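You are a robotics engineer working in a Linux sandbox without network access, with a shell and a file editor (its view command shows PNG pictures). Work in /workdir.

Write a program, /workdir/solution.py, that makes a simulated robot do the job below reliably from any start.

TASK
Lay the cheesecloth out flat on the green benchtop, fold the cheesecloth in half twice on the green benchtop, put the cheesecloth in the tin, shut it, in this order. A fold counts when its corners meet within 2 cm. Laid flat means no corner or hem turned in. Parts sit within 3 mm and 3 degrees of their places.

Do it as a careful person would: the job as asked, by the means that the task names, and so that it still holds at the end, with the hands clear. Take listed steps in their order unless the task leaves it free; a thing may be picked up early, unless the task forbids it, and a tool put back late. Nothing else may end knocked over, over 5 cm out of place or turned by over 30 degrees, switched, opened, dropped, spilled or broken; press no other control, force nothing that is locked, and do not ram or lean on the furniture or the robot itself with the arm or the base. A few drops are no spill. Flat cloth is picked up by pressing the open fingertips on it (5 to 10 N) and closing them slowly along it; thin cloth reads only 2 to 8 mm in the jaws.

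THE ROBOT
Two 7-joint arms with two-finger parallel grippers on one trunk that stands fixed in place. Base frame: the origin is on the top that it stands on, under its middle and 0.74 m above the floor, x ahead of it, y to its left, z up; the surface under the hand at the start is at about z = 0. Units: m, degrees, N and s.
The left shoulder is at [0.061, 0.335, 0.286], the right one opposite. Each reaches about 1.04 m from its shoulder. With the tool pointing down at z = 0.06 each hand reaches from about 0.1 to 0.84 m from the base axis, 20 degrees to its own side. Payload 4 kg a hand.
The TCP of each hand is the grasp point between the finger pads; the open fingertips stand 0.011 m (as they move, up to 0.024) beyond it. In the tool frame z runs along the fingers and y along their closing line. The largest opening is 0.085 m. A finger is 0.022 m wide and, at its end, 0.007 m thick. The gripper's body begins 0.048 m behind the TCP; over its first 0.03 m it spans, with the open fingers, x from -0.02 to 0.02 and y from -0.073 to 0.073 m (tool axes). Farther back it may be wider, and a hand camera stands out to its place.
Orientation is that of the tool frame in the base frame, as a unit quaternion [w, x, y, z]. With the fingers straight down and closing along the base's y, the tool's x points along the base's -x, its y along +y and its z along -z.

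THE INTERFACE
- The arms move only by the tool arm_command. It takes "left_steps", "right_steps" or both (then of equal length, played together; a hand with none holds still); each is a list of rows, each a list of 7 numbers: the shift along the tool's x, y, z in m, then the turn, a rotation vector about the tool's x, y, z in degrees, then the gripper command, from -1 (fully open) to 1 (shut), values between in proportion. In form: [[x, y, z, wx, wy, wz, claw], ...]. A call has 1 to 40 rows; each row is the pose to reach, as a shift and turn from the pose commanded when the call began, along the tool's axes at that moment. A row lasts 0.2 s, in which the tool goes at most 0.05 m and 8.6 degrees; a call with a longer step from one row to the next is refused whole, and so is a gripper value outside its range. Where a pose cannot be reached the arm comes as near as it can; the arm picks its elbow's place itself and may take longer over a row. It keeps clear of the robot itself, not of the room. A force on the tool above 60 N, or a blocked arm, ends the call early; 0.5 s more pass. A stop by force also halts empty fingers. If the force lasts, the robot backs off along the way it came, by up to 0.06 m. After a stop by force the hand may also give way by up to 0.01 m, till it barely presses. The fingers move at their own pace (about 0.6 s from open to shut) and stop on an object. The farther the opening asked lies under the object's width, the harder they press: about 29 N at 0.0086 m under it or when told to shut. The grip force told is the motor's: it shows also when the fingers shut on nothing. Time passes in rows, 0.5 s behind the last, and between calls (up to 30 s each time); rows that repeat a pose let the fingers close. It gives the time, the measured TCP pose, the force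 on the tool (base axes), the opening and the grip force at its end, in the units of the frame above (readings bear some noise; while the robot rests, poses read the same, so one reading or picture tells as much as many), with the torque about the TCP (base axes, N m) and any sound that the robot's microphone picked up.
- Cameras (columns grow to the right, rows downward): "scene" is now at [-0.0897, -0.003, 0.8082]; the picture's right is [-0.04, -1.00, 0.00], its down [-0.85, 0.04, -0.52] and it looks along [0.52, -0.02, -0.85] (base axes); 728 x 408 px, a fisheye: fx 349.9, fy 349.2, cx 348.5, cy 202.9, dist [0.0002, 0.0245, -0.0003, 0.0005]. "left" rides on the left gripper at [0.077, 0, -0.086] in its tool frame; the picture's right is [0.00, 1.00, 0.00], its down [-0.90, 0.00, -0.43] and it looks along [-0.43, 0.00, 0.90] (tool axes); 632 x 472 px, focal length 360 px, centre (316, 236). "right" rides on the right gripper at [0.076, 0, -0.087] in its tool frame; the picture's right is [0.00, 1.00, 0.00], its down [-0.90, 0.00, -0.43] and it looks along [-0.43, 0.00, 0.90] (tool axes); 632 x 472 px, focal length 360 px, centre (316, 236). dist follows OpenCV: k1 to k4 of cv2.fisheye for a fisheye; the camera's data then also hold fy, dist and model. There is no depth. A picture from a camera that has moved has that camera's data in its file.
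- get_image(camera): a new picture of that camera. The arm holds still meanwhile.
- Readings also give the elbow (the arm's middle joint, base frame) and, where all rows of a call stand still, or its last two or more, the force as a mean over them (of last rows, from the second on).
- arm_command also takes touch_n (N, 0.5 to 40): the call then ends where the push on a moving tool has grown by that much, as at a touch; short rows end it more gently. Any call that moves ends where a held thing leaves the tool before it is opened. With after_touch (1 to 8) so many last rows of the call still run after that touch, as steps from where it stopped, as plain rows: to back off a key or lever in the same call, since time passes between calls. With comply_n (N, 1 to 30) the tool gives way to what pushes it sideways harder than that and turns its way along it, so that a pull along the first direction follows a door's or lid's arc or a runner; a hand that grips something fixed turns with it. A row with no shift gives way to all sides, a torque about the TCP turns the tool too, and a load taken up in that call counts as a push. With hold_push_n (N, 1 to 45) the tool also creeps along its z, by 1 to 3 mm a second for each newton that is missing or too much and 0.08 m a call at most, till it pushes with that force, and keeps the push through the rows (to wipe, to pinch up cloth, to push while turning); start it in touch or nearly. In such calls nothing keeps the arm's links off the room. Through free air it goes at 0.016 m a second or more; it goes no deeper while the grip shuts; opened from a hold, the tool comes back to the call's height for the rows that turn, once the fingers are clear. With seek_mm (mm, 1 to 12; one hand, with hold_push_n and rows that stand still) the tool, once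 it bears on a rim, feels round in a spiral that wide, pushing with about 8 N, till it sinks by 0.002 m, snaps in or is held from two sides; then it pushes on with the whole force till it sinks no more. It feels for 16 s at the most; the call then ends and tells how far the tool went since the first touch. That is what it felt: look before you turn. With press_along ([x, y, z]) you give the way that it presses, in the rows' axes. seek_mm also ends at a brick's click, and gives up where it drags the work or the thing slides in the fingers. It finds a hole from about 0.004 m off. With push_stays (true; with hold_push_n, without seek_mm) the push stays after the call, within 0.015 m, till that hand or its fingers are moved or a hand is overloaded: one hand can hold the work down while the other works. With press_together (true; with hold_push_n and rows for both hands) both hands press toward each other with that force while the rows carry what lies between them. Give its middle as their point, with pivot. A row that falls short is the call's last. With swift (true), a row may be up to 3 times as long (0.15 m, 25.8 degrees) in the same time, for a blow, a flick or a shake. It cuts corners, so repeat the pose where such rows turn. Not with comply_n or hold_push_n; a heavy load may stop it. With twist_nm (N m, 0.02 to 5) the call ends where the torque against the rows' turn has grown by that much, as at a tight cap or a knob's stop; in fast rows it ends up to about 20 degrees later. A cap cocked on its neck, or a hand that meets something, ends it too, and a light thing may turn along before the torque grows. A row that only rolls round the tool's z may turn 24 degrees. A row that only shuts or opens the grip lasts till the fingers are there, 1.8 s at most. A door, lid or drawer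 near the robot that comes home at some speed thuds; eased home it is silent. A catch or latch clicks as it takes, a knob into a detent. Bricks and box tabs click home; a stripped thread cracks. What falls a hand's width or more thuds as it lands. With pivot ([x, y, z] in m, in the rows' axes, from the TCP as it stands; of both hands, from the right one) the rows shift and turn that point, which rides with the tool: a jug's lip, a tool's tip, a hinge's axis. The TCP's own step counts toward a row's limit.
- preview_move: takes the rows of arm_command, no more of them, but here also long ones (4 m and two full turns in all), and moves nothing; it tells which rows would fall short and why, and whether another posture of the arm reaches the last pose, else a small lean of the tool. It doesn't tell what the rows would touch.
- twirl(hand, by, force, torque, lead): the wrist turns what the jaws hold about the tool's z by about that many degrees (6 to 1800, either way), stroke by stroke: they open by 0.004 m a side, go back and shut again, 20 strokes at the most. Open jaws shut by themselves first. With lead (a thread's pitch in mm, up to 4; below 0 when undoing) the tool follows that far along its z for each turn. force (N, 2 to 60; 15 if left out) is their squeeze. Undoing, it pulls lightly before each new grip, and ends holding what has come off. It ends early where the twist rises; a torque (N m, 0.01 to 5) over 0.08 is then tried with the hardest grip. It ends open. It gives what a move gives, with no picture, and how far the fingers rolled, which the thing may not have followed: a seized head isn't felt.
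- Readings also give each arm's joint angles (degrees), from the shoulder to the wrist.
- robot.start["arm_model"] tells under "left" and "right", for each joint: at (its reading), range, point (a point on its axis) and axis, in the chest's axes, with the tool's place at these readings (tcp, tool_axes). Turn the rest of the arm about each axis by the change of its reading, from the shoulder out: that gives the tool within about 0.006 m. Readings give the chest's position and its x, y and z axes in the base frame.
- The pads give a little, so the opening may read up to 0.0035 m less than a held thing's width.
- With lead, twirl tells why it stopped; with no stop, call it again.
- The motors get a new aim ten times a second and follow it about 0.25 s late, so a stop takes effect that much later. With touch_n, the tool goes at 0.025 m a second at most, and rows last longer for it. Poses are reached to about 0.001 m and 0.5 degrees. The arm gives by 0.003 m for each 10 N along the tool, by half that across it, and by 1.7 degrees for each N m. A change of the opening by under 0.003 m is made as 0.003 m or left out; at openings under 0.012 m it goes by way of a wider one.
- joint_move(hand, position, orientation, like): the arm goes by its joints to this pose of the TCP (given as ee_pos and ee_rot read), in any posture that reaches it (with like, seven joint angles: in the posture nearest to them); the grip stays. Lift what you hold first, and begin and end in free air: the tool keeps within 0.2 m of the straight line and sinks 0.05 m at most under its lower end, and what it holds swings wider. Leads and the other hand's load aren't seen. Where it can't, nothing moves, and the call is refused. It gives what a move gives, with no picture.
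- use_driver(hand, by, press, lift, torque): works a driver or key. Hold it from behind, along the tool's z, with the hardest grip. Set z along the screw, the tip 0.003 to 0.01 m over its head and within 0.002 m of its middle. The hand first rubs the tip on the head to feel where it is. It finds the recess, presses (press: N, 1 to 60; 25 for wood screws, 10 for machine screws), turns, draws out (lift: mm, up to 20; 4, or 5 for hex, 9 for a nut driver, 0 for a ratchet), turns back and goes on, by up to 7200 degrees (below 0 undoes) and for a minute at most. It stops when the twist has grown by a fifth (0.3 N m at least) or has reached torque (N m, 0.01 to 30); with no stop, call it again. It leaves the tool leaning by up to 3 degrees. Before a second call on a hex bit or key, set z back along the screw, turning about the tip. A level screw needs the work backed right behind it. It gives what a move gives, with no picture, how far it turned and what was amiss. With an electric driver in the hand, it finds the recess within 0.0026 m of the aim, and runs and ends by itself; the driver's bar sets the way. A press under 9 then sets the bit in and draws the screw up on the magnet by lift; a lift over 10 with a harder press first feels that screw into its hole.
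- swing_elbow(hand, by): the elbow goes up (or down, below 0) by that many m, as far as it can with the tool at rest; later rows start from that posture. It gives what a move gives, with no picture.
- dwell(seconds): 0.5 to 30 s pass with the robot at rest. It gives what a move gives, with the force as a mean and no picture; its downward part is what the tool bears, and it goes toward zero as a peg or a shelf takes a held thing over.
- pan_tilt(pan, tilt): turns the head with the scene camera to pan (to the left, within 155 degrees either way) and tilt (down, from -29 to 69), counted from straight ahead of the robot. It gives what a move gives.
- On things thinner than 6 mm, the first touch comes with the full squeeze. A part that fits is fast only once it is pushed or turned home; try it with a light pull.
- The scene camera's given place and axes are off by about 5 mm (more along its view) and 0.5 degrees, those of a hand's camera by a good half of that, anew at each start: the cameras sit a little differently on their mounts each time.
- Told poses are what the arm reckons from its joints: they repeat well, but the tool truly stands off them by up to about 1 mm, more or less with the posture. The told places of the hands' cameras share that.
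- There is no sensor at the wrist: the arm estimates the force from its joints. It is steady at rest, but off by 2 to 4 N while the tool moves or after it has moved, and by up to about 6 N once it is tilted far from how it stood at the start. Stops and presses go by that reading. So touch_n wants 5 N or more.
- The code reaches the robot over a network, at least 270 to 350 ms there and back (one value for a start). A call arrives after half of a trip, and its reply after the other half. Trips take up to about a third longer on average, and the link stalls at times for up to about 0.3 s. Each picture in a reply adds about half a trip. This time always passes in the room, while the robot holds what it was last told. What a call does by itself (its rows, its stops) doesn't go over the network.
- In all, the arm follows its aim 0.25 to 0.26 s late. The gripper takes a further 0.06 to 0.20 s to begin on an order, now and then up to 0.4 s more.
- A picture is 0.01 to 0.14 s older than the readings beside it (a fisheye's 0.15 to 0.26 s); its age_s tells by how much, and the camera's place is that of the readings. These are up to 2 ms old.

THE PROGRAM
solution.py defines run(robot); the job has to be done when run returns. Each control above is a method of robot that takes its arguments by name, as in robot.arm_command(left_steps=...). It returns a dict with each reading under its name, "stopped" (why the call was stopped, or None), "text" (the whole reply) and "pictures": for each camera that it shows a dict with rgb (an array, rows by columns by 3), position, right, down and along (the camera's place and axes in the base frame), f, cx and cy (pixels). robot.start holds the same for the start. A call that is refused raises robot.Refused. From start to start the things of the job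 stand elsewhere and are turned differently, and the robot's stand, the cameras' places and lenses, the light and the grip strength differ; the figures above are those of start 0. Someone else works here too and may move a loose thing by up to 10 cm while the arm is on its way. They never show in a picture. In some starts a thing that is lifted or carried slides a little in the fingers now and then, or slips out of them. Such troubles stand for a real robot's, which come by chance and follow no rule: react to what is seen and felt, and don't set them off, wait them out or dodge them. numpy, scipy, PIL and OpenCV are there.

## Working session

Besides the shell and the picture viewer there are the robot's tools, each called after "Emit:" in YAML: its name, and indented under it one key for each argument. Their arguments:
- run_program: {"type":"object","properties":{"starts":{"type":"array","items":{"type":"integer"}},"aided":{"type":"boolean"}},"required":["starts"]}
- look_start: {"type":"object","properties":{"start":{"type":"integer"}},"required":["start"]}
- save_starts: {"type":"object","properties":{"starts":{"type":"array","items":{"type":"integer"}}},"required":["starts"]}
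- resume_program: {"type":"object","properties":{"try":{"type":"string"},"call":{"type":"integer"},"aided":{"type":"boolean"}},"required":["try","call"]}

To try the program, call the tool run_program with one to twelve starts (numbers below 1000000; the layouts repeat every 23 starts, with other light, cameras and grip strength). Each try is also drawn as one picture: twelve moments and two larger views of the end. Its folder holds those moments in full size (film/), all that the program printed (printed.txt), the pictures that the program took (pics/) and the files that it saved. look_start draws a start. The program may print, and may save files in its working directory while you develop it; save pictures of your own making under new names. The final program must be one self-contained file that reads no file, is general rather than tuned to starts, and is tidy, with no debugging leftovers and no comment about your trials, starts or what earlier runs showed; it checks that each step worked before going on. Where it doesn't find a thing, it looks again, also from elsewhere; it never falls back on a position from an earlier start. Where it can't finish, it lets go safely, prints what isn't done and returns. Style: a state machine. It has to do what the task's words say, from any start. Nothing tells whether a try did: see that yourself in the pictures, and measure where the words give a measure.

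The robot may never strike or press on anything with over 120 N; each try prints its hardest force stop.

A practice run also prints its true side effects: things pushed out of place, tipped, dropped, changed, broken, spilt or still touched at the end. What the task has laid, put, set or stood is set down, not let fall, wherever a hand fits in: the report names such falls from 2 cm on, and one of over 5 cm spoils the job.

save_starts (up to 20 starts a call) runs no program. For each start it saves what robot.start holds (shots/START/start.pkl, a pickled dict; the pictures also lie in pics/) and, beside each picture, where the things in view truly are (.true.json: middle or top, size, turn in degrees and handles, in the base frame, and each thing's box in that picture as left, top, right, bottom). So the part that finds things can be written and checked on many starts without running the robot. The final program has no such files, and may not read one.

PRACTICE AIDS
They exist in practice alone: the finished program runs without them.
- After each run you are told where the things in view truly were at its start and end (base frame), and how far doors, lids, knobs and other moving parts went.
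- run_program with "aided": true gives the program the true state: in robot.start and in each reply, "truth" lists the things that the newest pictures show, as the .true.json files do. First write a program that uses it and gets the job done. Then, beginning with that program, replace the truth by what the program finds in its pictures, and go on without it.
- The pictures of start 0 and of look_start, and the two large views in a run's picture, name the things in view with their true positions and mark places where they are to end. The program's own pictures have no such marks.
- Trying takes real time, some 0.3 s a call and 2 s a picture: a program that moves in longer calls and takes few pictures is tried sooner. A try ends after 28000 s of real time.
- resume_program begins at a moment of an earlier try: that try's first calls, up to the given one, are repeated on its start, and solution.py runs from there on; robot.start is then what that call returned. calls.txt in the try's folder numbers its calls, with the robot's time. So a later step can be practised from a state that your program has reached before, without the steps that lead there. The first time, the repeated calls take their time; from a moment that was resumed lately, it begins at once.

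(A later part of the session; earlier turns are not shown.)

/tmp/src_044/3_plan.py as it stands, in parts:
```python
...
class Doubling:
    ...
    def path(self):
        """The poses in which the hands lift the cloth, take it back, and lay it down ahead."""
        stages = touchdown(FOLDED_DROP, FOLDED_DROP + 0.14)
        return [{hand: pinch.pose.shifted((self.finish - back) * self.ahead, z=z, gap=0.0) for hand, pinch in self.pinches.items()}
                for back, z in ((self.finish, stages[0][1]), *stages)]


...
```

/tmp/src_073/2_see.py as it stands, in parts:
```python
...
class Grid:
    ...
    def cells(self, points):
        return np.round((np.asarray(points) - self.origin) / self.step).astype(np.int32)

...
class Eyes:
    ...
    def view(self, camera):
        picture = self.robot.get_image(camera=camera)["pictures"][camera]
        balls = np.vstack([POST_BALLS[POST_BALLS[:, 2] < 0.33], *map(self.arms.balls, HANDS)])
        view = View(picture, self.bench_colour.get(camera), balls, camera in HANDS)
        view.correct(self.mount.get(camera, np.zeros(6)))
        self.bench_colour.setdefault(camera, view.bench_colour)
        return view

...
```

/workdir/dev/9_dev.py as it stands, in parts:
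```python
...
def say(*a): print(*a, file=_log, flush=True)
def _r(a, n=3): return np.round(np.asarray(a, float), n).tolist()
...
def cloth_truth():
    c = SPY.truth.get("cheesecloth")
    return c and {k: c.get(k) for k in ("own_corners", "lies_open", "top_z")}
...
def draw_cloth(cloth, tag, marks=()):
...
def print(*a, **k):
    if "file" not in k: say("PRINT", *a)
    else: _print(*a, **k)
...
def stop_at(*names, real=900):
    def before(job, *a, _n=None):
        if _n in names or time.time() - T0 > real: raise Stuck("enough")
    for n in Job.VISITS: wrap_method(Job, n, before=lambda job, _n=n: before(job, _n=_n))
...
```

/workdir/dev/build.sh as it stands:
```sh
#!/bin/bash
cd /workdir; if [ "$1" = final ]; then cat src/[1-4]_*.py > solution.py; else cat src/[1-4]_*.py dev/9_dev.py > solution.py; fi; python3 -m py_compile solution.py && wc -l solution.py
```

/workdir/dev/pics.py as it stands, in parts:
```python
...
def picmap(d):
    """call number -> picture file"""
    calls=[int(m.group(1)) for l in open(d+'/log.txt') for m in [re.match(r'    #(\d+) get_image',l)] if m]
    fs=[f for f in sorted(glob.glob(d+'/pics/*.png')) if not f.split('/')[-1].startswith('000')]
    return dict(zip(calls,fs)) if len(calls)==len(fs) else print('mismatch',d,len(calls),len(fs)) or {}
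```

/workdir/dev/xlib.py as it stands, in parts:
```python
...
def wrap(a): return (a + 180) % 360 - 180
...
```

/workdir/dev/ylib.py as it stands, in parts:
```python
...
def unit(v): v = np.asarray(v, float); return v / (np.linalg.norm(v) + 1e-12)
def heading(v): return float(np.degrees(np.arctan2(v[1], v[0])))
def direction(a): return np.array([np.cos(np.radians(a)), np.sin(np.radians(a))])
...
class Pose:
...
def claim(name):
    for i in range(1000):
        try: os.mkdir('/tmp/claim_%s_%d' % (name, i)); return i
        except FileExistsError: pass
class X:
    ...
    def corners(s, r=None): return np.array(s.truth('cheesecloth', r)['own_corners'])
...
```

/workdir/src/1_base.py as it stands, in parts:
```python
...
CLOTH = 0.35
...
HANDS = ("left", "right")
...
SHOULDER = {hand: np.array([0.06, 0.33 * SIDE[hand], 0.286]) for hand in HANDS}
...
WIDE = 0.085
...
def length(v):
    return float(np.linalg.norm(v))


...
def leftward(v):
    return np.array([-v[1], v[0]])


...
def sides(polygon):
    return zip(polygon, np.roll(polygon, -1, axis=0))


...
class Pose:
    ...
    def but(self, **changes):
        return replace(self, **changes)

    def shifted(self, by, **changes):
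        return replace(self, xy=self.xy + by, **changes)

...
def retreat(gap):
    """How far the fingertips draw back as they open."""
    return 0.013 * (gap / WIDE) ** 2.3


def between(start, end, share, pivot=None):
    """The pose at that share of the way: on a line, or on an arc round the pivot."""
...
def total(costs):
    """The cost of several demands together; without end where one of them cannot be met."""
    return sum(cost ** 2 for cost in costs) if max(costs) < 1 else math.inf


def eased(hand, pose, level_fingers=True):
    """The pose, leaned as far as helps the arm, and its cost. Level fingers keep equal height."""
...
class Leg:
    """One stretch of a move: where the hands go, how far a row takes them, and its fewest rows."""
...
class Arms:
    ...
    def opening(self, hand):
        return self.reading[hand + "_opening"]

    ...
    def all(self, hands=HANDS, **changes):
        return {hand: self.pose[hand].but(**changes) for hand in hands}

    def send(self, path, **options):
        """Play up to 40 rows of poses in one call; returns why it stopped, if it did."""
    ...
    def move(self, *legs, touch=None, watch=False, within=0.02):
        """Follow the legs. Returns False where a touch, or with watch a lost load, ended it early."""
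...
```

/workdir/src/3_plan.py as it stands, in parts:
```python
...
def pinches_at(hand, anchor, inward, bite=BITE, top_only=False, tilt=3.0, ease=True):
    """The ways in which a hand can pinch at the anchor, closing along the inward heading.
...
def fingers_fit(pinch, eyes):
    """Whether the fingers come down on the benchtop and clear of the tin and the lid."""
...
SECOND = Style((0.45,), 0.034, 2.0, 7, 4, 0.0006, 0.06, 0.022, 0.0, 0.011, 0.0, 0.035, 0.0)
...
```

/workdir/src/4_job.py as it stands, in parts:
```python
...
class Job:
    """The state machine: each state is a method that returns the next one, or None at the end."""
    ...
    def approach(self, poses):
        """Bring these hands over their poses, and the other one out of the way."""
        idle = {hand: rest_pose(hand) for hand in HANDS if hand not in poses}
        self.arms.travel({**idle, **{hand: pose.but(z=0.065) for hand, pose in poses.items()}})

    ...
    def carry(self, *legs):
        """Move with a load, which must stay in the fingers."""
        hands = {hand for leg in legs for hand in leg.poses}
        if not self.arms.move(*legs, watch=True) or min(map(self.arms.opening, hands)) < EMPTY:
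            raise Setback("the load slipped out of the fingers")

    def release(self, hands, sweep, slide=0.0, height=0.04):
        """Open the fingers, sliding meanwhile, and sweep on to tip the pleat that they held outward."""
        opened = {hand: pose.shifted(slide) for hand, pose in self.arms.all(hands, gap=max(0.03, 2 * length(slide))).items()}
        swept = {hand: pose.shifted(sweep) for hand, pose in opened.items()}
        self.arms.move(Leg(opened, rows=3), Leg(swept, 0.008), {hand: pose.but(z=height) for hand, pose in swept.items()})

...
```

Emit:
run_program:
  starts: [0,1,4,6,7,8,9,10,11,13,14,20]
  aided: true

```text
start 0: the program ran to its end; ended at 246 s after 99 calls; force stops 0; side effects: none; picture: runs/076_start0/film.png
truly, at the start (base frame, m): cheesecloth middle [0.363, -0.005, 0.021], its own corners [[0.33, -0.099, 0.001], [0.294, 0.02, 0.001], [0.263, 0.051, 0.03], [0.48, -0.039, 0.001]], 25% lying open; green benchtop top [0.28, -0.05, 0.0], turned -90.0 degrees; cloth tin top [0.351, 0.32, 0.004], turned 64.0 degrees; tin middle [0.351, 0.32, 0.023], turned 64.0 degrees; blue tin lid middle [0.354, -0.369, 0.022], turned -25.0 degrees
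truly, at the end (base frame, m): cheesecloth middle [0.323, -0.098, 0.004], its own corners [[0.233, -0.247, 0.004], [0.248, 0.072, 0.001], [0.222, 0.059, 0.005], [0.241, -0.251, 0.008]], 48% lying open; green benchtop top [0.28, -0.05, 0.0], turned -90.0 degrees; cloth tin top [0.351, 0.32, 0.004], turned 64.0 degrees; tin middle [0.351, 0.32, 0.023], turned 64.0 degrees; blue tin lid middle [0.361, -0.47, 0.022], turned 0.0 degrees

start 1: the program ran to its end; ended at 306 s after 121 calls; force stops 0; side effects: none; picture: runs/076_start1/film.png
truly, at the start (base frame, m): cheesecloth middle [0.416, -0.023, 0.02], its own corners [[0.339, -0.086, 0.001], [0.355, 0.043, 0.001], [0.379, 0.076, 0.038], [0.511, -0.107, 0.001]], 27% lying open; green benchtop top [0.28, -0.05, 0.0], turned -90.0 degrees; cloth tin top [0.3, 0.342, 0.004], turned -75.0 degrees; tin middle [0.3, 0.342, 0.023], turned -75.0 degrees; blue tin lid middle [0.43, -0.336, 0.022], turned 11.0 degrees
truly, at the end (base frame, m): cheesecloth middle [0.327, -0.051, 0.003], its own corners [[0.23, -0.213, 0.001], [0.287, 0.107, 0.001], [0.257, 0.125, 0.001], [0.229, -0.211, 0.001]], 48% lying open; green benchtop top [0.28, -0.05, 0.0], turned -90.0 degrees; cloth tin top [0.3, 0.342, 0.004], turned -75.0 degrees; tin middle [0.3, 0.342, 0.023], turned -75.0 degrees; blue tin lid middle [0.434, -0.452, 0.022], turned 0.0 degrees

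start 4: the program ran to its end; ended at 340 s after 135 calls; force stops 0; side effects: none; picture: runs/076_start4/film.png
truly, at the start (base frame, m): cheesecloth middle [0.474, -0.049, 0.021], its own corners [[0.415, -0.137, 0.001], [0.412, -0.01, 0.001], [0.412, 0.079, 0.007], [0.553, -0.136, 0.002]], 29% lying open; green benchtop top [0.28, -0.05, 0.0], turned -90.0 degrees; cloth tin top [0.433, 0.358, 0.004], turned 179.0 degrees; tin middle [0.433, 0.358, 0.023], turned 179.0 degrees; blue tin lid middle [0.324, -0.34, 0.022], turned 112.0 degrees
truly, at the end (base frame, m): cheesecloth middle [0.319, -0.019, 0.004], its own corners [[0.237, -0.179, 0.004], [0.238, 0.148, 0.004], [0.241, 0.159, 0.001], [0.233, -0.189, 0.001]], 48% lying open; green benchtop top [0.28, -0.05, 0.0], turned -90.0 degrees; cloth tin top [0.433, 0.358, 0.004], turned 179.0 degrees; tin middle [0.433, 0.358, 0.023], turned 179.0 degrees; blue tin lid middle [0.324, -0.414, 0.022], turned 90.0 degrees

start 6: the program ran to its end; ended at 289 s after 116 calls; force stops 0; side effects: none; picture: runs/076_start6/film.png
truly, at the start (base frame, m): cheesecloth middle [0.412, -0.067, 0.022], its own corners [[0.345, -0.144, 0.001], [0.352, -0.025, 0.001], [0.364, 0.033, 0.038], [0.54, -0.143, 0.002]], 29% lying open; green benchtop top [0.28, -0.05, 0.0], turned -90.0 degrees; cloth tin top [0.417, 0.288, 0.004], turned 81.0 degrees; tin middle [0.417, 0.288, 0.023], turned 81.0 degrees; blue tin lid middle [0.353, -0.403, 0.022], turned -30.0 degrees
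truly, at the end (base frame, m): cheesecloth middle [0.334, -0.102, 0.003], its own corners [[0.24, -0.273, 0.001], [0.253, 0.073, 0.001], [0.256, 0.075, 0.002], [0.245, -0.265, 0.003]], 50% lying open; green benchtop top [0.28, -0.05, 0.0], turned -90.0 degrees; cloth tin top [0.417, 0.288, 0.004], turned 81.0 degrees; tin middle [0.417, 0.288, 0.023], turned 81.0 degrees; blue tin lid middle [0.338, -0.488, 0.022], turned 0.0 degrees

start 7: the program ran to its end; ended at 333 s after 132 calls; force stops 0; side effects: none; picture: runs/076_start7/film.png
truly, at the start (base frame, m): cheesecloth middle [0.356, -0.048, 0.021], its own corners [[0.264, -0.091, 0.001], [0.32, 0.015, 0.002], [0.35, 0.002, 0.007], [0.423, -0.158, 0.003]], 27% lying open; green benchtop top [0.18, -0.05, 0.0], turned -90.0 degrees; cloth tin top [0.307, 0.31, 0.004], turned 176.0 degrees; tin middle [0.307, 0.31, 0.023], turned 176.0 degrees; blue tin lid middle [0.326, -0.388, 0.022], turned -131.0 degrees
truly, at the end (base frame, m): cheesecloth middle [0.332, -0.119, 0.003], its own corners [[0.157, -0.202, 0.001], [0.181, -0.212, 0.006], [0.496, -0.203, 0.01], [0.507, -0.204, 0.003]], 48% lying open; green benchtop top [0.18, -0.05, 0.0], turned -90.0 degrees; cloth tin top [0.307, 0.31, 0.004], turned 176.0 degrees; tin middle [0.307, 0.31, 0.023], turned 176.0 degrees; blue tin lid middle [0.339, -0.433, 0.022], turned -90.0 degrees

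start 8: the program ran to its end; ended at 302 s after 117 calls; force stops 0; side effects: none; picture: runs/076_start8/film.png
truly, at the start (base frame, m): cheesecloth middle [0.412, 0.101, 0.019], its own corners [[0.308, 0.094, 0.001], [0.407, 0.176, 0.001], [0.436, 0.22, 0.019], [0.42, -0.017, 0.001]], 28% lying open; green benchtop top [0.304, 0.191, 0.0], turned -135.0 degrees; cloth tin top [0.646, 0.325, 0.004], turned 158.0 degrees; tin middle [0.646, 0.325, 0.023], turned 158.0 degrees; blue tin lid middle [0.222, -0.107, 0.022], turned 41.0 degrees
truly, at the end (base frame, m): cheesecloth middle [0.262, 0.147, 0.006], its own corners [[0.11, 0.094, 0.001], [0.346, 0.299, 0.001], [0.32, 0.32, 0.002], [0.094, 0.09, 0.002]], 43% lying open; green benchtop top [0.304, 0.191, 0.0], turned -135.0 degrees; cloth tin top [0.646, 0.325, 0.004], turned 158.0 degrees; tin middle [0.646, 0.325, 0.023], turned 158.0 degrees; blue tin lid middle [0.396, 0.544, 0.022], turned 49.0 degrees

start 9: the program ran to its end; ended at 308 s after 125 calls; force stops 0; side effects: none; picture: runs/076_start9/film.png
truly, at the start (base frame, m): cheesecloth middle [0.466, -0.089, 0.02], its own corners [[0.385, -0.145, 0.001], [0.417, -0.026, 0.001], [0.441, 0.015, 0.042], [0.51, -0.183, 0.001]], 24% lying open; green benchtop top [0.28, -0.05, 0.0], turned -90.0 degrees; cloth tin top [0.42, 0.331, 0.004], turned 64.0 degrees; tin middle [0.42, 0.331, 0.023], turned 64.0 degrees; blue tin lid middle [0.35, -0.44, 0.022], turned -51.0 degrees
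truly, at the end (base frame, m): cheesecloth middle [0.262, -0.038, 0.004], its own corners [[0.12, -0.152, 0.001], [0.247, 0.148, 0.001], [0.243, 0.144, 0.006], [0.127, -0.14, 0.003]], 48% lying open; green benchtop top [0.28, -0.05, 0.0], turned -90.0 degrees; cloth tin top [0.42, 0.331, 0.004], turned 64.0 degrees; tin middle [0.42, 0.331, 0.023], turned 64.0 degrees; blue tin lid middle [0.246, -0.453, 0.022], turned -53.0 degrees

start 10: the program ran to its end; ended at 310 s after 122 calls; force stops 0; side effects: none; picture: runs/076_start10/film.png
truly, at the start (base frame, m): cheesecloth middle [0.435, 0.119, 0.02], its own corners [[0.332, 0.121, 0.001], [0.426, 0.202, 0.001], [0.478, 0.223, 0.049], [0.409, 0.016, 0.015]], 26% lying open; green benchtop top [0.304, 0.191, 0.0], turned -135.0 degrees; cloth tin top [0.648, 0.409, 0.004], turned 9.0 degrees; tin middle [0.648, 0.409, 0.023], turned 9.0 degrees; blue tin lid middle [0.201, -0.156, 0.022], turned -42.0 degrees
truly, at the end (base frame, m): cheesecloth middle [0.286, 0.125, 0.003], its own corners [[0.111, 0.08, 0.001], [0.34, 0.298, 0.001], [0.349, 0.302, 0.001], [0.11, 0.074, 0.001]], 48% lying open; green benchtop top [0.304, 0.191, 0.0], turned -135.0 degrees; tin middle [0.648, 0.409, 0.023], turned 9.0 degrees; blue tin lid middle [0.536, 0.731, 0.022], turned -45.0 degrees

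start 11: the program ran to its end; ended at 290 s after 116 calls; force stops 0; side effects: none; picture: runs/076_start11/film.png
truly, at the start (base frame, m): cheesecloth middle [0.429, 0.009, 0.021], its own corners [[0.347, -0.05, 0.001], [0.359, 0.076, 0.001], [0.39, 0.068, 0.042], [0.477, -0.09, 0.001]], 24% lying open; green benchtop top [0.28, -0.05, 0.0], turned -90.0 degrees; cloth tin top [0.39, 0.426, 0.004], turned 6.0 degrees; tin middle [0.39, 0.426, 0.023], turned 6.0 degrees; blue tin lid middle [0.314, -0.289, 0.022], turned -175.0 degrees
truly, at the end (base frame, m): cheesecloth middle [0.311, 0.03, 0.004], its own corners [[0.221, -0.12, 0.001], [0.229, 0.198, 0.001], [0.225, 0.203, 0.002], [0.248, -0.13, 0.003]], 47% lying open; green benchtop top [0.28, -0.05, 0.0], turned -90.0 degrees; cloth tin top [0.39, 0.426, 0.004], turned 6.0 degrees; tin middle [0.39, 0.426, 0.023], turned 6.0 degrees; blue tin lid middle [0.327, -0.354, 0.022], turned 180.0 degrees

start 13: the program ran to its end; ended at 299 s after 115 calls; force stops 0; side effects: none; picture: runs/076_start13/film.png
truly, at the start (base frame, m): cheesecloth middle [0.127, 0.128, 0.019], its own corners [[0.205, 0.163, 0.001], [0.197, 0.058, 0.001], [0.171, 0.055, 0.038], [-0.001, 0.2, 0.001]], 27% lying open; green benchtop top [0.27, 0.1, 0.0], turned 90.0 degrees; cloth tin top [0.346, -0.271, 0.004], turned 81.0 degrees; tin middle [0.346, -0.271, 0.023], turned 81.0 degrees; blue tin lid middle [0.263, 0.35, 0.022], turned -98.0 degrees
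truly, at the end (base frame, m): cheesecloth middle [0.304, 0.085, 0.003], its own corners [[0.217, 0.251, 0.003], [0.226, -0.062, 0.014], [0.21, -0.079, 0.001], [0.223, 0.256, 0.001]], 48% lying open; green benchtop top [0.27, 0.1, 0.0], turned 90.0 degrees; cloth tin top [0.346, -0.271, 0.004], turned 81.0 degrees; tin middle [0.346, -0.271, 0.023], turned 81.0 degrees; blue tin lid middle [0.299, 0.496, 0.022], turned -89.0 degrees

start 14: the program ran to its end; ended at 294 s after 113 calls; force stops 0; side effects: none; picture: runs/076_start14/film.png
truly, at the start (base frame, m): cheesecloth middle [0.439, -0.047, 0.022], its own corners [[0.401, -0.141, 0.001], [0.366, -0.021, 0.001], [0.364, 0.051, 0.039], [0.506, -0.102, 0.002]], 25% lying open; green benchtop top [0.28, -0.05, 0.0], turned -90.0 degrees; cloth tin top [0.33, 0.34, 0.004], turned 163.0 degrees; tin middle [0.33, 0.34, 0.023], turned 163.0 degrees; blue tin lid middle [0.358, -0.46, 0.022], turned -29.0 degrees
truly, at the end (base frame, m): cheesecloth middle [0.332, -0.082, 0.004], its own corners [[0.239, -0.245, 0.001], [0.25, 0.088, 0.001], [0.247, 0.085, 0.001], [0.246, -0.244, 0.003]], 48% lying open; green benchtop top [0.28, -0.05, 0.0], turned -90.0 degrees; cloth tin top [0.33, 0.34, 0.004], turned 163.0 degrees; tin middle [0.33, 0.34, 0.023], turned 163.0 degrees; blue tin lid middle [0.358, -0.46, 0.022], turned -29.0 degrees

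start 20: the program ran to its end; ended at 279 s after 109 calls; force stops 0; side effects: none; picture: runs/076_start20/film.png
truly, at the start (base frame, m): cheesecloth middle [0.378, -0.06, 0.019], its own corners [[0.314, -0.133, 0.001], [0.323, -0.014, 0.001], [0.33, -0.003, 0.013], [0.453, -0.162, 0.001]], 26% lying open; green benchtop top [0.28, -0.05, 0.0], turned -90.0 degrees; cloth tin top [0.365, 0.315, 0.004], turned -86.0 degrees; tin middle [0.365, 0.315, 0.023], turned -86.0 degrees; blue tin lid middle [0.378, -0.471, 0.022], turned 28.0 degrees
truly, at the end (base frame, m): cheesecloth middle [0.326, -0.032, 0.003], its own corners [[0.234, -0.186, 0.009], [0.245, 0.139, 0.001], [0.249, 0.145, 0.001], [0.234, -0.192, 0.011]], 48% lying open; green benchtop top [0.28, -0.05, 0.0], turned -90.0 degrees; cloth tin top [0.365, 0.315, 0.004], turned -86.0 degrees; tin middle [0.365, 0.315, 0.023], turned -86.0 degrees; blue tin lid middle [0.378, -0.471, 0.022], turned 28.0 degrees
```

```bash
cd /workdir; cat > dev/pk.py <<'EOF'
import sys,glob,json,cv2,numpy as np
sys.path.insert(0,'/workdir/dev'); from pics import picmap
rows=[]
for d in sorted(glob.glob('/workdir/runs/%s_*'%sys.argv[1])):
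    m=picmap(d); spot=None
    for l in open(d+'/log.txt'):
        if l.startswith('  SPOT'): spot=l.split()[1]
        if 'trouble' in l or 'CRASH' in l: print(d,l)
        if l.startswith('  PEEK'):
            n=int(l.split()[1]); i=json.JSONDecoder().raw_decode(l[l.index('{'):])[0]
            rows.append(((i['dh'],i['gap'],i['rows']),d.split('start')[-1],n,spot,i,m.get(n)))
rows.sort(key=lambda r:r[0]); cells=[]
for k,s,n,spot,i,f in rows:
    print('dh%.1f g%.0f r%d'%(k[0]*1000,k[1]*1000,k[2]),'s%s#%d'%(s,n),'spot',spot,'o %.1f>%.1f'%(i['o1']*1000,i['opening']*1000),'z',i['z0'],i['z1'],'f %d %d'%(i['f0'],i['f1']),'tq',i['tq0'],'tilt',i['tilt0'],i['tilt1'],'lean',i['lean'])
    im=cv2.resize(cv2.imread(f)[140:340,206:426],(154,140),interpolation=cv2.INTER_AREA); cv2.putText(im,'%s#%d o%.1f'%(s,n,i['opening']*1000),(2,11),0,0.4,(0,255,255),1); cells.append(im)
N=10; cells+=[np.zeros_like(cells[0])]*(-len(cells)%N)
cv2.imwrite('/tmp/p.png',np.vstack([np.hstack(cells[k:k+N]) for k in range(0,len(cells),N)]))
EOF
python dev/pk.py 076
```

```text
dh0.0 g43 r4 s0#80 spot 1 o 4.3>2.4 z 1.7 1.9 f 9 10 tq 0.14 tilt 2.1 1.7 lean 0
dh0.0 g43 r4 s14#109 spot 3 o 3.5>3.2 z 3.6 3.2 f 8 12 tq -0.18 tilt 2.1 1.9 lean 10
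dh0.0 g43 r4 s20#82 spot 0 o 8.5>8.5 z 1.5 1.6 f 9 11 tq -0.01 tilt 2.1 2.2 lean 0
dh0.0 g43 r4 s6#80 spot 0 o 4.4>4.4 z 1.8 2.2 f 9 8 tq -0.13 tilt 1.9 2.1 lean 0
dh0.0 g43 r4 s8#105 spot 2 o 4.0>4.0 z 4.8 3.7 f 7 13 tq 0.19 tilt 1.7 2.1 lean 10
dh0.0 g43 r8 s1#94 spot 0 o 3.9>3.7 z 1.6 1.7 f 9 9 tq -0.23 tilt 2.1 1.9 lean 0
dh0.0 g43 r8 s11#105 spot 2 o 4.0>4.0 z 1.9 1.6 f 10 11 tq -0.08 tilt 2.1 2.2 lean 0
dh0.0 g43 r8 s13#96 spot 1 o 2.4>2.4 z 1.5 1.6 f 8 8 tq -0.1 tilt 2.0 2.0 lean 0
dh0.0 g43 r8 s4#132 spot 3 o 1.9>1.9 z 1.5 2.0 f 10 10 tq -0.07 tilt 2.0 2.2 lean 0
dh0.0 g43 r8 s7#97 spot 0 o 2.9>2.9 z 3.5 3.6 f 8 8 tq -0.32 tilt 2.2 1.9 lean 10
dh0.0 g53 r4 s0#63 spot 0 o 6.5>6.0 z 1.6 1.7 f 9 10 tq -0.01 tilt 1.8 2.3 lean 0
dh0.0 g53 r4 s10#110 spot 2 o 4.3>2.7 z 3.2 2.7 f 9 6 tq 0.57 tilt 1.9 2.2 lean 10
dh0.0 g53 r4 s14#93 spot 1 o 10.9>10.9 z 1.7 1.7 f 9 7 tq 0.14 tilt 1.9 2.1 lean 0
dh0.0 g53 r4 s8#89 spot 0 o 6.1>4.8 z 1.6 2.0 f 7 6 tq 0.01 tilt 1.8 1.6 lean 0
dh0.0 g53 r4 s9#122 spot 3 o 4.0>3.6 z 2.1 2.1 f 9 10 tq 0.1 tilt 1.5 2.2 lean 5
dh0.0 g53 r8 s11#89 spot 0 o 4.0>4.0 z 1.5 2.1 f 10 8 tq -0.03 tilt 1.9 2.2 lean 0
dh0.0 g53 r8 s13#79 spot 0 o 7.1>6.0 z 1.4 1.8 f 10 9 tq 0.18 tilt 1.8 2.2 lean 0
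dh0.0 g53 r8 s20#106 spot 3 o 5.3>3.7 z 2.3 2.1 f 9 8 tq -0.1 tilt 1.7 2.5 lean 5
dh0.0 g53 r8 s4#116 spot 1 o 7.7>6.5 z 1.7 2.1 f 8 8 tq 0.31 tilt 2.0 2.0 lean 0
dh0.0 g53 r8 s6#105 spot 2 o 8.5>7.5 z 1.9 1.9 f 9 7 tq 0.06 tilt 2.0 2.2 lean 0
dh2.2 g43 r4 s1#118 spot 3 o 6.9>6.4 z 2.4 2.4 f 8 9 tq 0.1 tilt 2.4 8.2 lean 5
dh2.2 g43 r4 s10#94 spot 0 o 3.9>2.3 z 1.5 1.3 f 8 8 tq -0.01 tilt 2.3 7.8 lean 0
dh2.2 g43 r4 s14#77 spot 0 o 2.4>2.4 z 1.7 1.5 f 9 9 tq 0.09 tilt 2.3 8.1 lean 0
dh2.2 g43 r4 s7#121 spot 2 o 4.3>1.9 z 3.4 3.3 f 8 9 tq 0.12 tilt 2.3 8.3 lean 10
dh2.2 g43 r4 s9#106 spot 1 o 2.6>2.6 z 1.4 1.3 f 9 6 tq 0.56 tilt 2.4 8.3 lean 0
dh2.2 g43 r8 s0#88 spot 2 o 6.5>1.9 z 1.8 1.5 f 10 9 tq -0.03 tilt 2.4 8.3 lean 0
dh2.2 g43 r8 s20#90 spot 1 o 4.4>2.8 z 1.4 1.4 f 9 7 tq -0.18 tilt 2.4 8.3 lean 0
dh2.2 g43 r8 s4#100 spot 0 o 6.5>6.5 z 1.7 1.5 f 9 7 tq 0.48 tilt 2.3 8.3 lean 0
dh2.2 g43 r8 s6#88 spot 0 o 4.1>2.7 z 1.5 1.4 f 8 8 tq 0.51 tilt 2.4 8.1 lean 0
dh2.2 g43 r8 s8#113 spot 3 o 4.0>4.0 z 3.4 3.3 f 7 8 tq 0.48 tilt 2.0 8.2 lean 0
dh2.2 g53 r4 s1#102 spot 1 o 6.0>6.0 z 1.4 1.4 f 9 5 tq 0.0 tilt 1.9 8.0 lean 0
dh2.2 g53 r4 s11#113 spot 3 o 3.5>3.5 z 1.5 2.4 f 9 8 tq -0.05 tilt 2.1 8.3 lean 0
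dh2.2 g53 r4 s13#104 spot 2 o 4.4>4.4 z 4.3 3.7 f 7 4 tq 0.0 tilt 1.9 7.9 lean 15
dh2.2 g53 r4 s7#105 spot 0 o 6.7>5.3 z 1.5 1.5 f 9 6 tq 0.39 tilt 1.9 7.6 lean 0
dh2.2 g53 r4 s9#90 spot 0 o 5.3>5.3 z 5.5 4.7 f 10 4 tq -0.16 tilt 2.1 8.2 lean 20
dh2.2 g53 r8 s0#71 spot 0 o 5.5>4.8 z 1.4 1.4 f 10 10 tq 0.25 tilt 1.8 8.5 lean 0
dh2.2 g53 r8 s10#118 spot 3 o 5.1>4.7 z 3.2 3.0 f 8 7 tq 0.13 tilt 2.0 7.8 lean 10
dh2.2 g53 r8 s14#101 spot 2 o 7.7>6.7 z 1.8 1.6 f 8 7 tq 0.45 tilt 1.9 8.1 lean 0
dh2.2 g53 r8 s20#74 spot 0 o 6.4>4.8 z 1.5 1.3 f 7 5 tq -0.2 tilt 2.0 8.2 lean 0
dh2.2 g53 r8 s8#97 spot 1 o 10.7>10.7 z 1.5 1.4 f 9 9 tq 0.16 tilt 2.1 7.5 lean 0
dh3.0 g43 r4 s1#86 spot 0 o 5.5>2.1 z 1.8 4.0 f 9 10 tq 0.11 tilt 3.0 8.5 lean 0
dh3.0 g43 r4 s11#97 spot 1 o 4.5>4.0 z 1.8 1.7 f 9 8 tq 0.39 tilt 3.2 8.4 lean 0
dh3.0 g43 r4 s13#88 spot 0 o 2.0>2.0 z 2.4 2.9 f 8 7 tq 0.33 tilt 2.9 8.7 lean 5
dh3.0 g43 r4 s4#124 spot 2 o 1.9>1.9 z 2.1 2.1 f 7 4 tq 0.32 tilt 3.2 8.1 lean 0
dh3.0 g43 r4 s6#113 spot 3 o 6.5>1.7 z 3.8 3.6 f 8 6 tq 0.29 tilt 3.1 8.5 lean 10
dh3.0 g43 r8 s10#102 spot 1 o 2.3>2.3 z 1.4 1.8 f 9 8 tq -0.26 tilt 2.9 8.0 lean 0
dh3.0 g43 r8 s14#85 spot 0 o 1.9>1.9 z 2.1 2.0 f 10 8 tq 0.26 tilt 3.1 8.3 lean 0
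dh3.0 g43 r8 s7#129 spot 3 o 1.9>1.9 z 2.1 2.3 f 8 9 tq 0.04 tilt 3.3 8.1 lean 0
dh3.0 g43 r8 s8#81 spot 0 o 2.3>2.3 z 2.9 2.4 f 9 7 tq 0.47 tilt 3.1 8.5 lean 5
dh3.0 g43 r8 s9#114 spot 2 o 3.3>2.6 z 1.4 1.0 f 9 8 tq 0.14 tilt 3.3 8.5 lean 0
dh3.0 g53 r4 s0#96 spot 3 o 5.5>2.9 z 3.4 3.8 f 8 8 tq 0.54 tilt 2.8 8.2 lean 10
dh3.0 g53 r4 s11#81 spot 0 o 2.7>2.5 z 1.6 1.5 f 9 4 tq 0.08 tilt 2.6 8.3 lean 0
dh3.0 g53 r4 s20#98 spot 2 o 7.1>4.4 z 1.3 1.3 f 8 7 tq 0.36 tilt 2.4 8.1 lean 0
dh3.0 g53 r4 s4#108 spot 0 o 3.1>3.1 z 1.6 1.4 f 9 6 tq -0.01 tilt 2.6 8.4 lean 0
dh3.0 g53 r4 s6#97 spot 1 o 6.5>6.5 z 2.0 1.4 f 10 5 tq 0.45 tilt 2.7 8.2 lean 0
dh3.0 g53 r8 s1#110 spot 2 o 2.8>2.8 z 1.8 1.8 f 8 8 tq 0.26 tilt 2.5 8.4 lean 0
dh3.0 g53 r8 s10#86 spot 0 o 8.2>4.3 z 1.6 1.7 f 9 5 tq 0.38 tilt 2.6 8.8 lean 0
dh3.0 g53 r8 s13#112 spot 3 o 7.1>4.1 z 1.6 1.1 f 9 9 tq 0.16 tilt 2.8 8.3 lean 0
dh3.0 g53 r8 s7#113 spot 1 o 7.2>6.7 z 1.7 1.2 f 7 5 tq -0.12 tilt 2.4 8.3 lean 0
dh3.0 g53 r8 s9#98 spot 0 o 4.3>2.3 z 0.9 1.2 f 8 6 tq 0.25 tilt 2.7 8.2 lean 0
```

View /tmp/p.png

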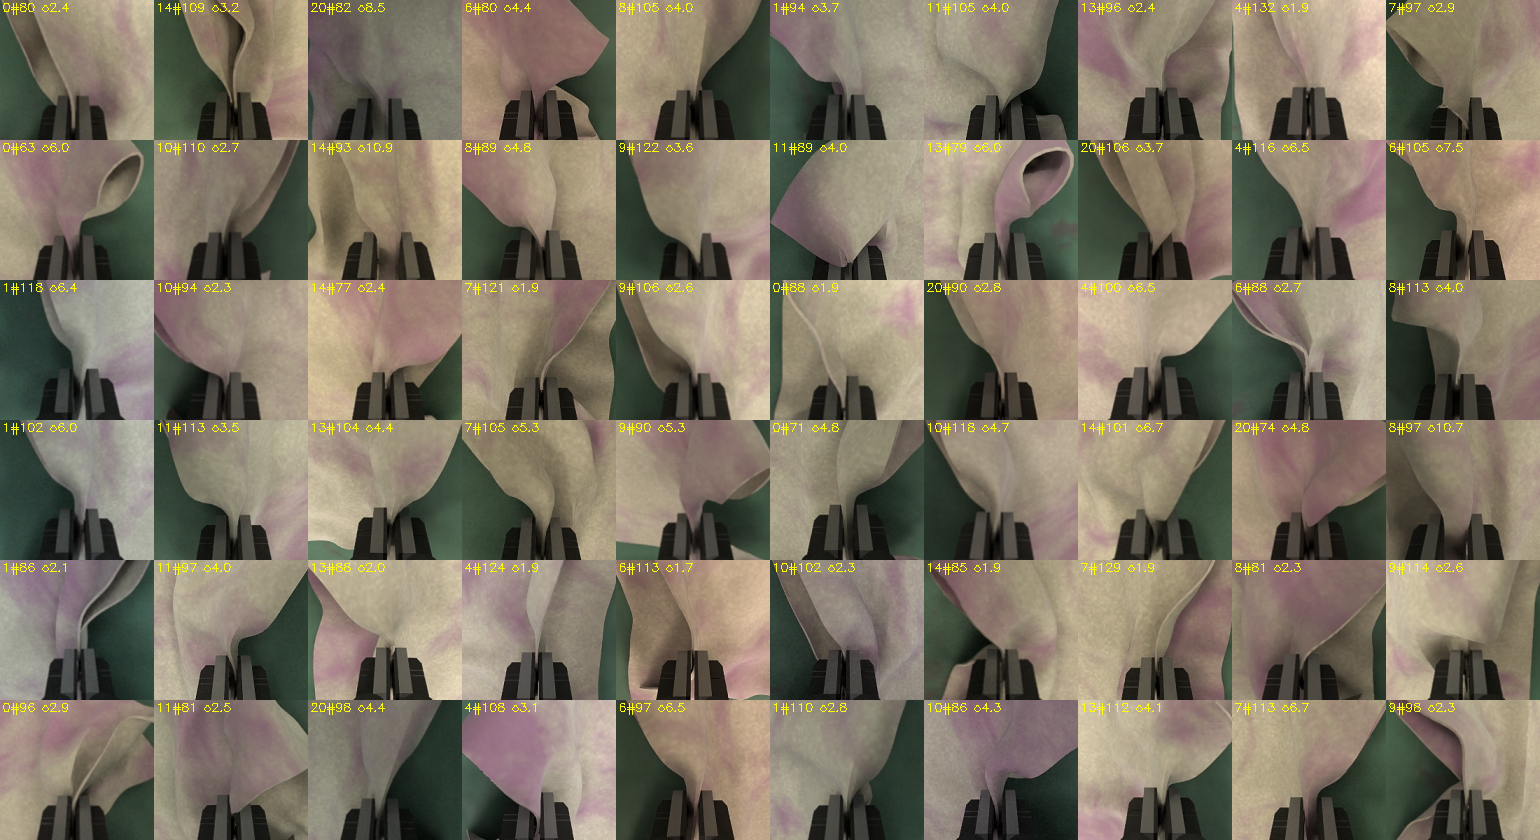

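```bash
cd /workdir; cat > dev/variant.py <<'EOF'
_k = claim("b77")
def plough(job, hand, p, dh=0.0021, rows=6, push=9, cap=7):
    arms = job.arms; way = direction(p.inward)
    draw_cloth(job.cloth, "cloth", [(hand, p)]); say("  PINCH", [(hand, _r(p.anchor), round(p.inward), round(p.pose.yaw), _r(p.pose.lean, 0), round(p.cost, 2), False)])
    tilt = lambda gap: min(cap, math.degrees(math.asin(dh / (gap + 0.007))))
    base = np.array(p.pose.lean); pose = p.pose.but(lean=base - tilt(p.pose.gap) * way)
    job.approach({hand: pose})
    arms.move(Leg({hand: pose.but(z=0.02)}, 0.025), Leg({hand: pose.but(z=0.003 - retreat(pose.gap) + 0.0002 * length(base))}, 0.008))
    arms.send([arms.all([hand])] * 4, hold_push_n=push)
    z0 = arms.pose[hand].z; xy0 = arms.pose[hand].xy; path = []
    for share in (*np.linspace(0, 1, rows + 1)[1:], 1.0):
        gap = pose.gap * (1 - share)
        path.append({hand: pose.but(xy=xy0 + (p.anchor - pose.xy) * share, gap=gap, lean=base - tilt(gap) * way, z=z0 + (0.6 if dh else 0.3) * (retreat(pose.gap) - retreat(gap)))})
    arms.send(path, hold_push_n=push)
    return pose, base
def peek(job, hand, p):
    job.eyes.view(hand); say("  OPENING %.1f" % (1000 * job.arms.opening(hand)))
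    say("  PEEK", SPY.n, hand, json.dumps(dict(anchor=_r(p.anchor, 4), inward=p.inward, gap=p.pose.gap, opening=job.arms.opening(hand), folds=len(job.folds))), json.dumps(cloth_truth()))
_n2 = [0]
def fold_again(job):
    global HEM_MARGIN
    arms = job.arms; mode = ("lean", "under")[(_k + _n2[0]) % 2]
    say("STATE fold_again t=%.1f" % SPY.t); say("  VARY", {"tag": mode})
    bite = 0.045; SECOND.bite, SECOND.tilt, SECOND.short, SECOND.aside, SECOND.height, SECOND.shares = bite, 0, bite - 0.003, 0.004, 0.1, (0.47,)
    HEM_MARGIN = 0.009; loose = job.folds[0]
    options = []
    for side, (a, b) in enumerate(sides(job.corners)):
        if length(b - a) > 0.26: continue
        u = leftward(unit(b - a)); share = 0.47 if (a - b) @ loose > 0 else 0.53
        c, d = job.corners[(side + 3) % 4], job.corners[(side + 2) % 4]
        edge, far = a + share * (b - a), c + share * (d - c)
        for hand in HANDS:
            for p in pinches_at(hand, edge + bite * u, heading(u), bite, tilt=0):
                if p.cost > 0.8 or not fingers_fit(p, job.eyes): continue
                at = lambda xy, z, lean=0: Pose(xy, z, p.pose.yaw, 0.0, lean * u)
                if mode == "lean":
                    goal = far + 0.004 * loose - (bite - 0.003) * u
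                    for flip in (40, 30, 20):
                        path = [eased(hand, q) for q in (at(p.anchor + 0.2 * (goal - p.anchor), 0.065, flip * 0.2), at(p.anchor + 0.5 * (goal - p.anchor), 0.11, flip * 0.5), at(p.anchor + 0.8 * (goal - p.anchor), 0.06, flip), at(goal - 0.008 * u, 0.028, flip), at(goal, 0.017, flip))]
                        options.append((total([p.cost, max(c for c, _ in path)]) + (40 - flip) / 30, hand, p, [q for _, q in path], u, flip))
                else:
                    end = (edge + far) / 2 - 0.06 * u; drop = CLOTH - bite
                    path = [eased(hand, at(end + s * u, z)) for s, z in ((0.02, 0.17), (0.06, 0.28), (0.0, drop + 0.035), (-0.1, drop + 0.04), (-0.095, drop + 0.016), (0.04, drop - 0.034), (0.195, 0.125), (0.15, 0.118), (bite, 0.011))]
                    options.append((total([p.cost, max(c for c, _ in path)]), hand, p, [q for _, q in path], u, 0))
    cost, hand, p, path, u, flip = min(options, key=lambda o: o[0]); say("  PLAN", cost, flip)
    pose, base = plough(job, hand, p); HEM_MARGIN = 0.006
    low = arms.pose[hand].but(lean=base)
    arms.move(Leg({hand: low.shifted(0.005 * u, z=0.02)}, 0.01), Leg({hand: low.shifted(0.02 * u, z=0.045)}, 0.012)); peek(job, hand, p)
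    if not 0.0041 < arms.opening(hand) < 0.009:
        arms.move(Leg({hand: low.but(z=0.007)}, 0.015), Leg({hand: pose.but(z=0.005, lean=base)}, rows=4), {hand: pose.but(z=0.05, lean=base)})
        say("PRINT missed %.1f" % 0); job.ironings = 0
        return job.inspect
    _n2[0] += 1
    if mode == "lean":
        job.carry(*(Leg({hand: q}, 0.02) for q in path[:-1]), Leg({hand: path[-1]}, 0.007, rows=3))
        say("  HELD", json.dumps(cloth_truth()))
        up = eased(hand, path[-1].but(lean=(0.0, 0.0), gap=0.036))[1]
        half = between(path[-1], up, 0.4).but(gap=0.026, z=0.021)
        swept = up.shifted(bite * u, z=0.011)
        arms.move(Leg({hand: half}, rows=2), Leg({hand: up.but(z=0.012)}), Leg({hand: swept}, 0.008), {hand: swept.but(z=0.04)})
        across, centre = u, path[-1].xy - 0.045 * u
    else:
        job.carry(*(Leg({hand: q}, 0.025) for q in path[:-1]), Leg({hand: path[-2]}, rows=2))
        job.eyes.view(hand); say("  TURN", SPY.n, _r(path[-1].xy - bite * u), json.dumps(cloth_truth()))
        c = np.array(cloth_truth()["own_corners"]); free = c[np.argsort(c[:, 2])[:2], :2].mean(axis=0)
        goal = path[-1].but(xy=free - 0.47 * CLOTH / 2 * loose + (bite - 0.004) * u)
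        job.carry(Leg({hand: between(path[-2], goal, 0.6).but(z=0.06)}, 0.02), Leg({hand: between(path[-2], goal, 0.95).but(z=0.022)}, 0.02), Leg({hand: goal}, 0.007))
        say("  HELD", json.dumps(cloth_truth()))
        opened = goal.shifted(-0.025 * u, gap=0.05, z=0.009)
        arms.move(Leg({hand: opened}, rows=4), {hand: opened.but(z=0.05)})
        across, centre = -u, goal.xy + 0.045 * u
    job.folds.append(across); job.expected, job.ironings = (centre, heading(across)), 2
    return job.inspect
Job.fold_again = fold_again
def stow(job):
    arms, eyes = job.arms, job.eyes; d = 0.024
    say("STATE stow t=%.1f" % SPY.t)
    corner = max(job.corners, key=lambda q: q @ sum(job.folds)); inward = unit(job.corners.mean(axis=0) - corner); half = CLOTH / 2 / math.sqrt(2); options = []
    flip = (0, 30)[(_k // 2) % 2]; say("  VARY", {"tag": "sq%d" % flip})
    steps = ((0.01 - half, 0.30, 1), (0.01 - half, 0.24, 1), (0.05 - half, 0.17, 1), (0.0, 0.095, .7), (half - d - 0.015, 0.03, .2), (half - d, 0.009, 0))
    for hand, k in itertools.product(HANDS, range(4)):
        way = direction(eyes.tin.yaw + 45 + 90 * k); turn = wrap(heading(-way) - heading(inward))
        for p in pinches_at(hand, corner + d * inward, heading(inward) + 90, WIDE - HEM_MARGIN, top_only=True):
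            if p.cost < 1 and fingers_fit(p, eyes) and length(eyes.tin.centre - SHOULDER[hand][:2]) < 0.75:
                path = [eased(hand, Pose(eyes.tin.centre + ahead * way, z, p.pose.yaw + turn, 0.0, -way * flip * f)) for ahead, z, f in steps]
                options.append((total([p.cost, max(c for c, _ in path)]) + abs(turn) / 1000, hand, p, [q for _, q in path], way))
    cost, hand, p, path, way = min(options, key=lambda o: o[0]); say("  PLAN", cost)
    pose, base = plough(job, hand, p, dh=0, rows=8, push=10)
    held = arms.pose[hand].but(lean=base)
    arms.move(Leg({hand: held.shifted(0.005 * inward, z=0.02)}, 0.01), Leg({hand: held.shifted(0.02 * inward, z=0.045)}, 0.012)); peek(job, hand, p)
    job.carry(Leg({hand: eased(hand, held.shifted(0.05 * inward, z=0.15, lean=inward * flip * 0.7))[1]}, 0.02), Leg({hand: eased(hand, held.shifted(0.12 * inward, z=path[0].z, lean=inward * flip))[1]}, 0.02),
              Leg({hand: path[0]}, 0.025, arc=True), Leg({hand: path[0]}, rows=3))
    job.carry(*(Leg({hand: q}, 0.015) for q in path[1:]))
    job.release([hand], 0 * way, 0 * way, 0.07)
    return job.check_tin
Job.stow = stow
def brush(job): return job.stow
Job.brush = brush
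Job.bring_lid = Job.take_out
stop_at(real=1200)
EOF
dev/build.sh
```

```text
1894 solution.py
```

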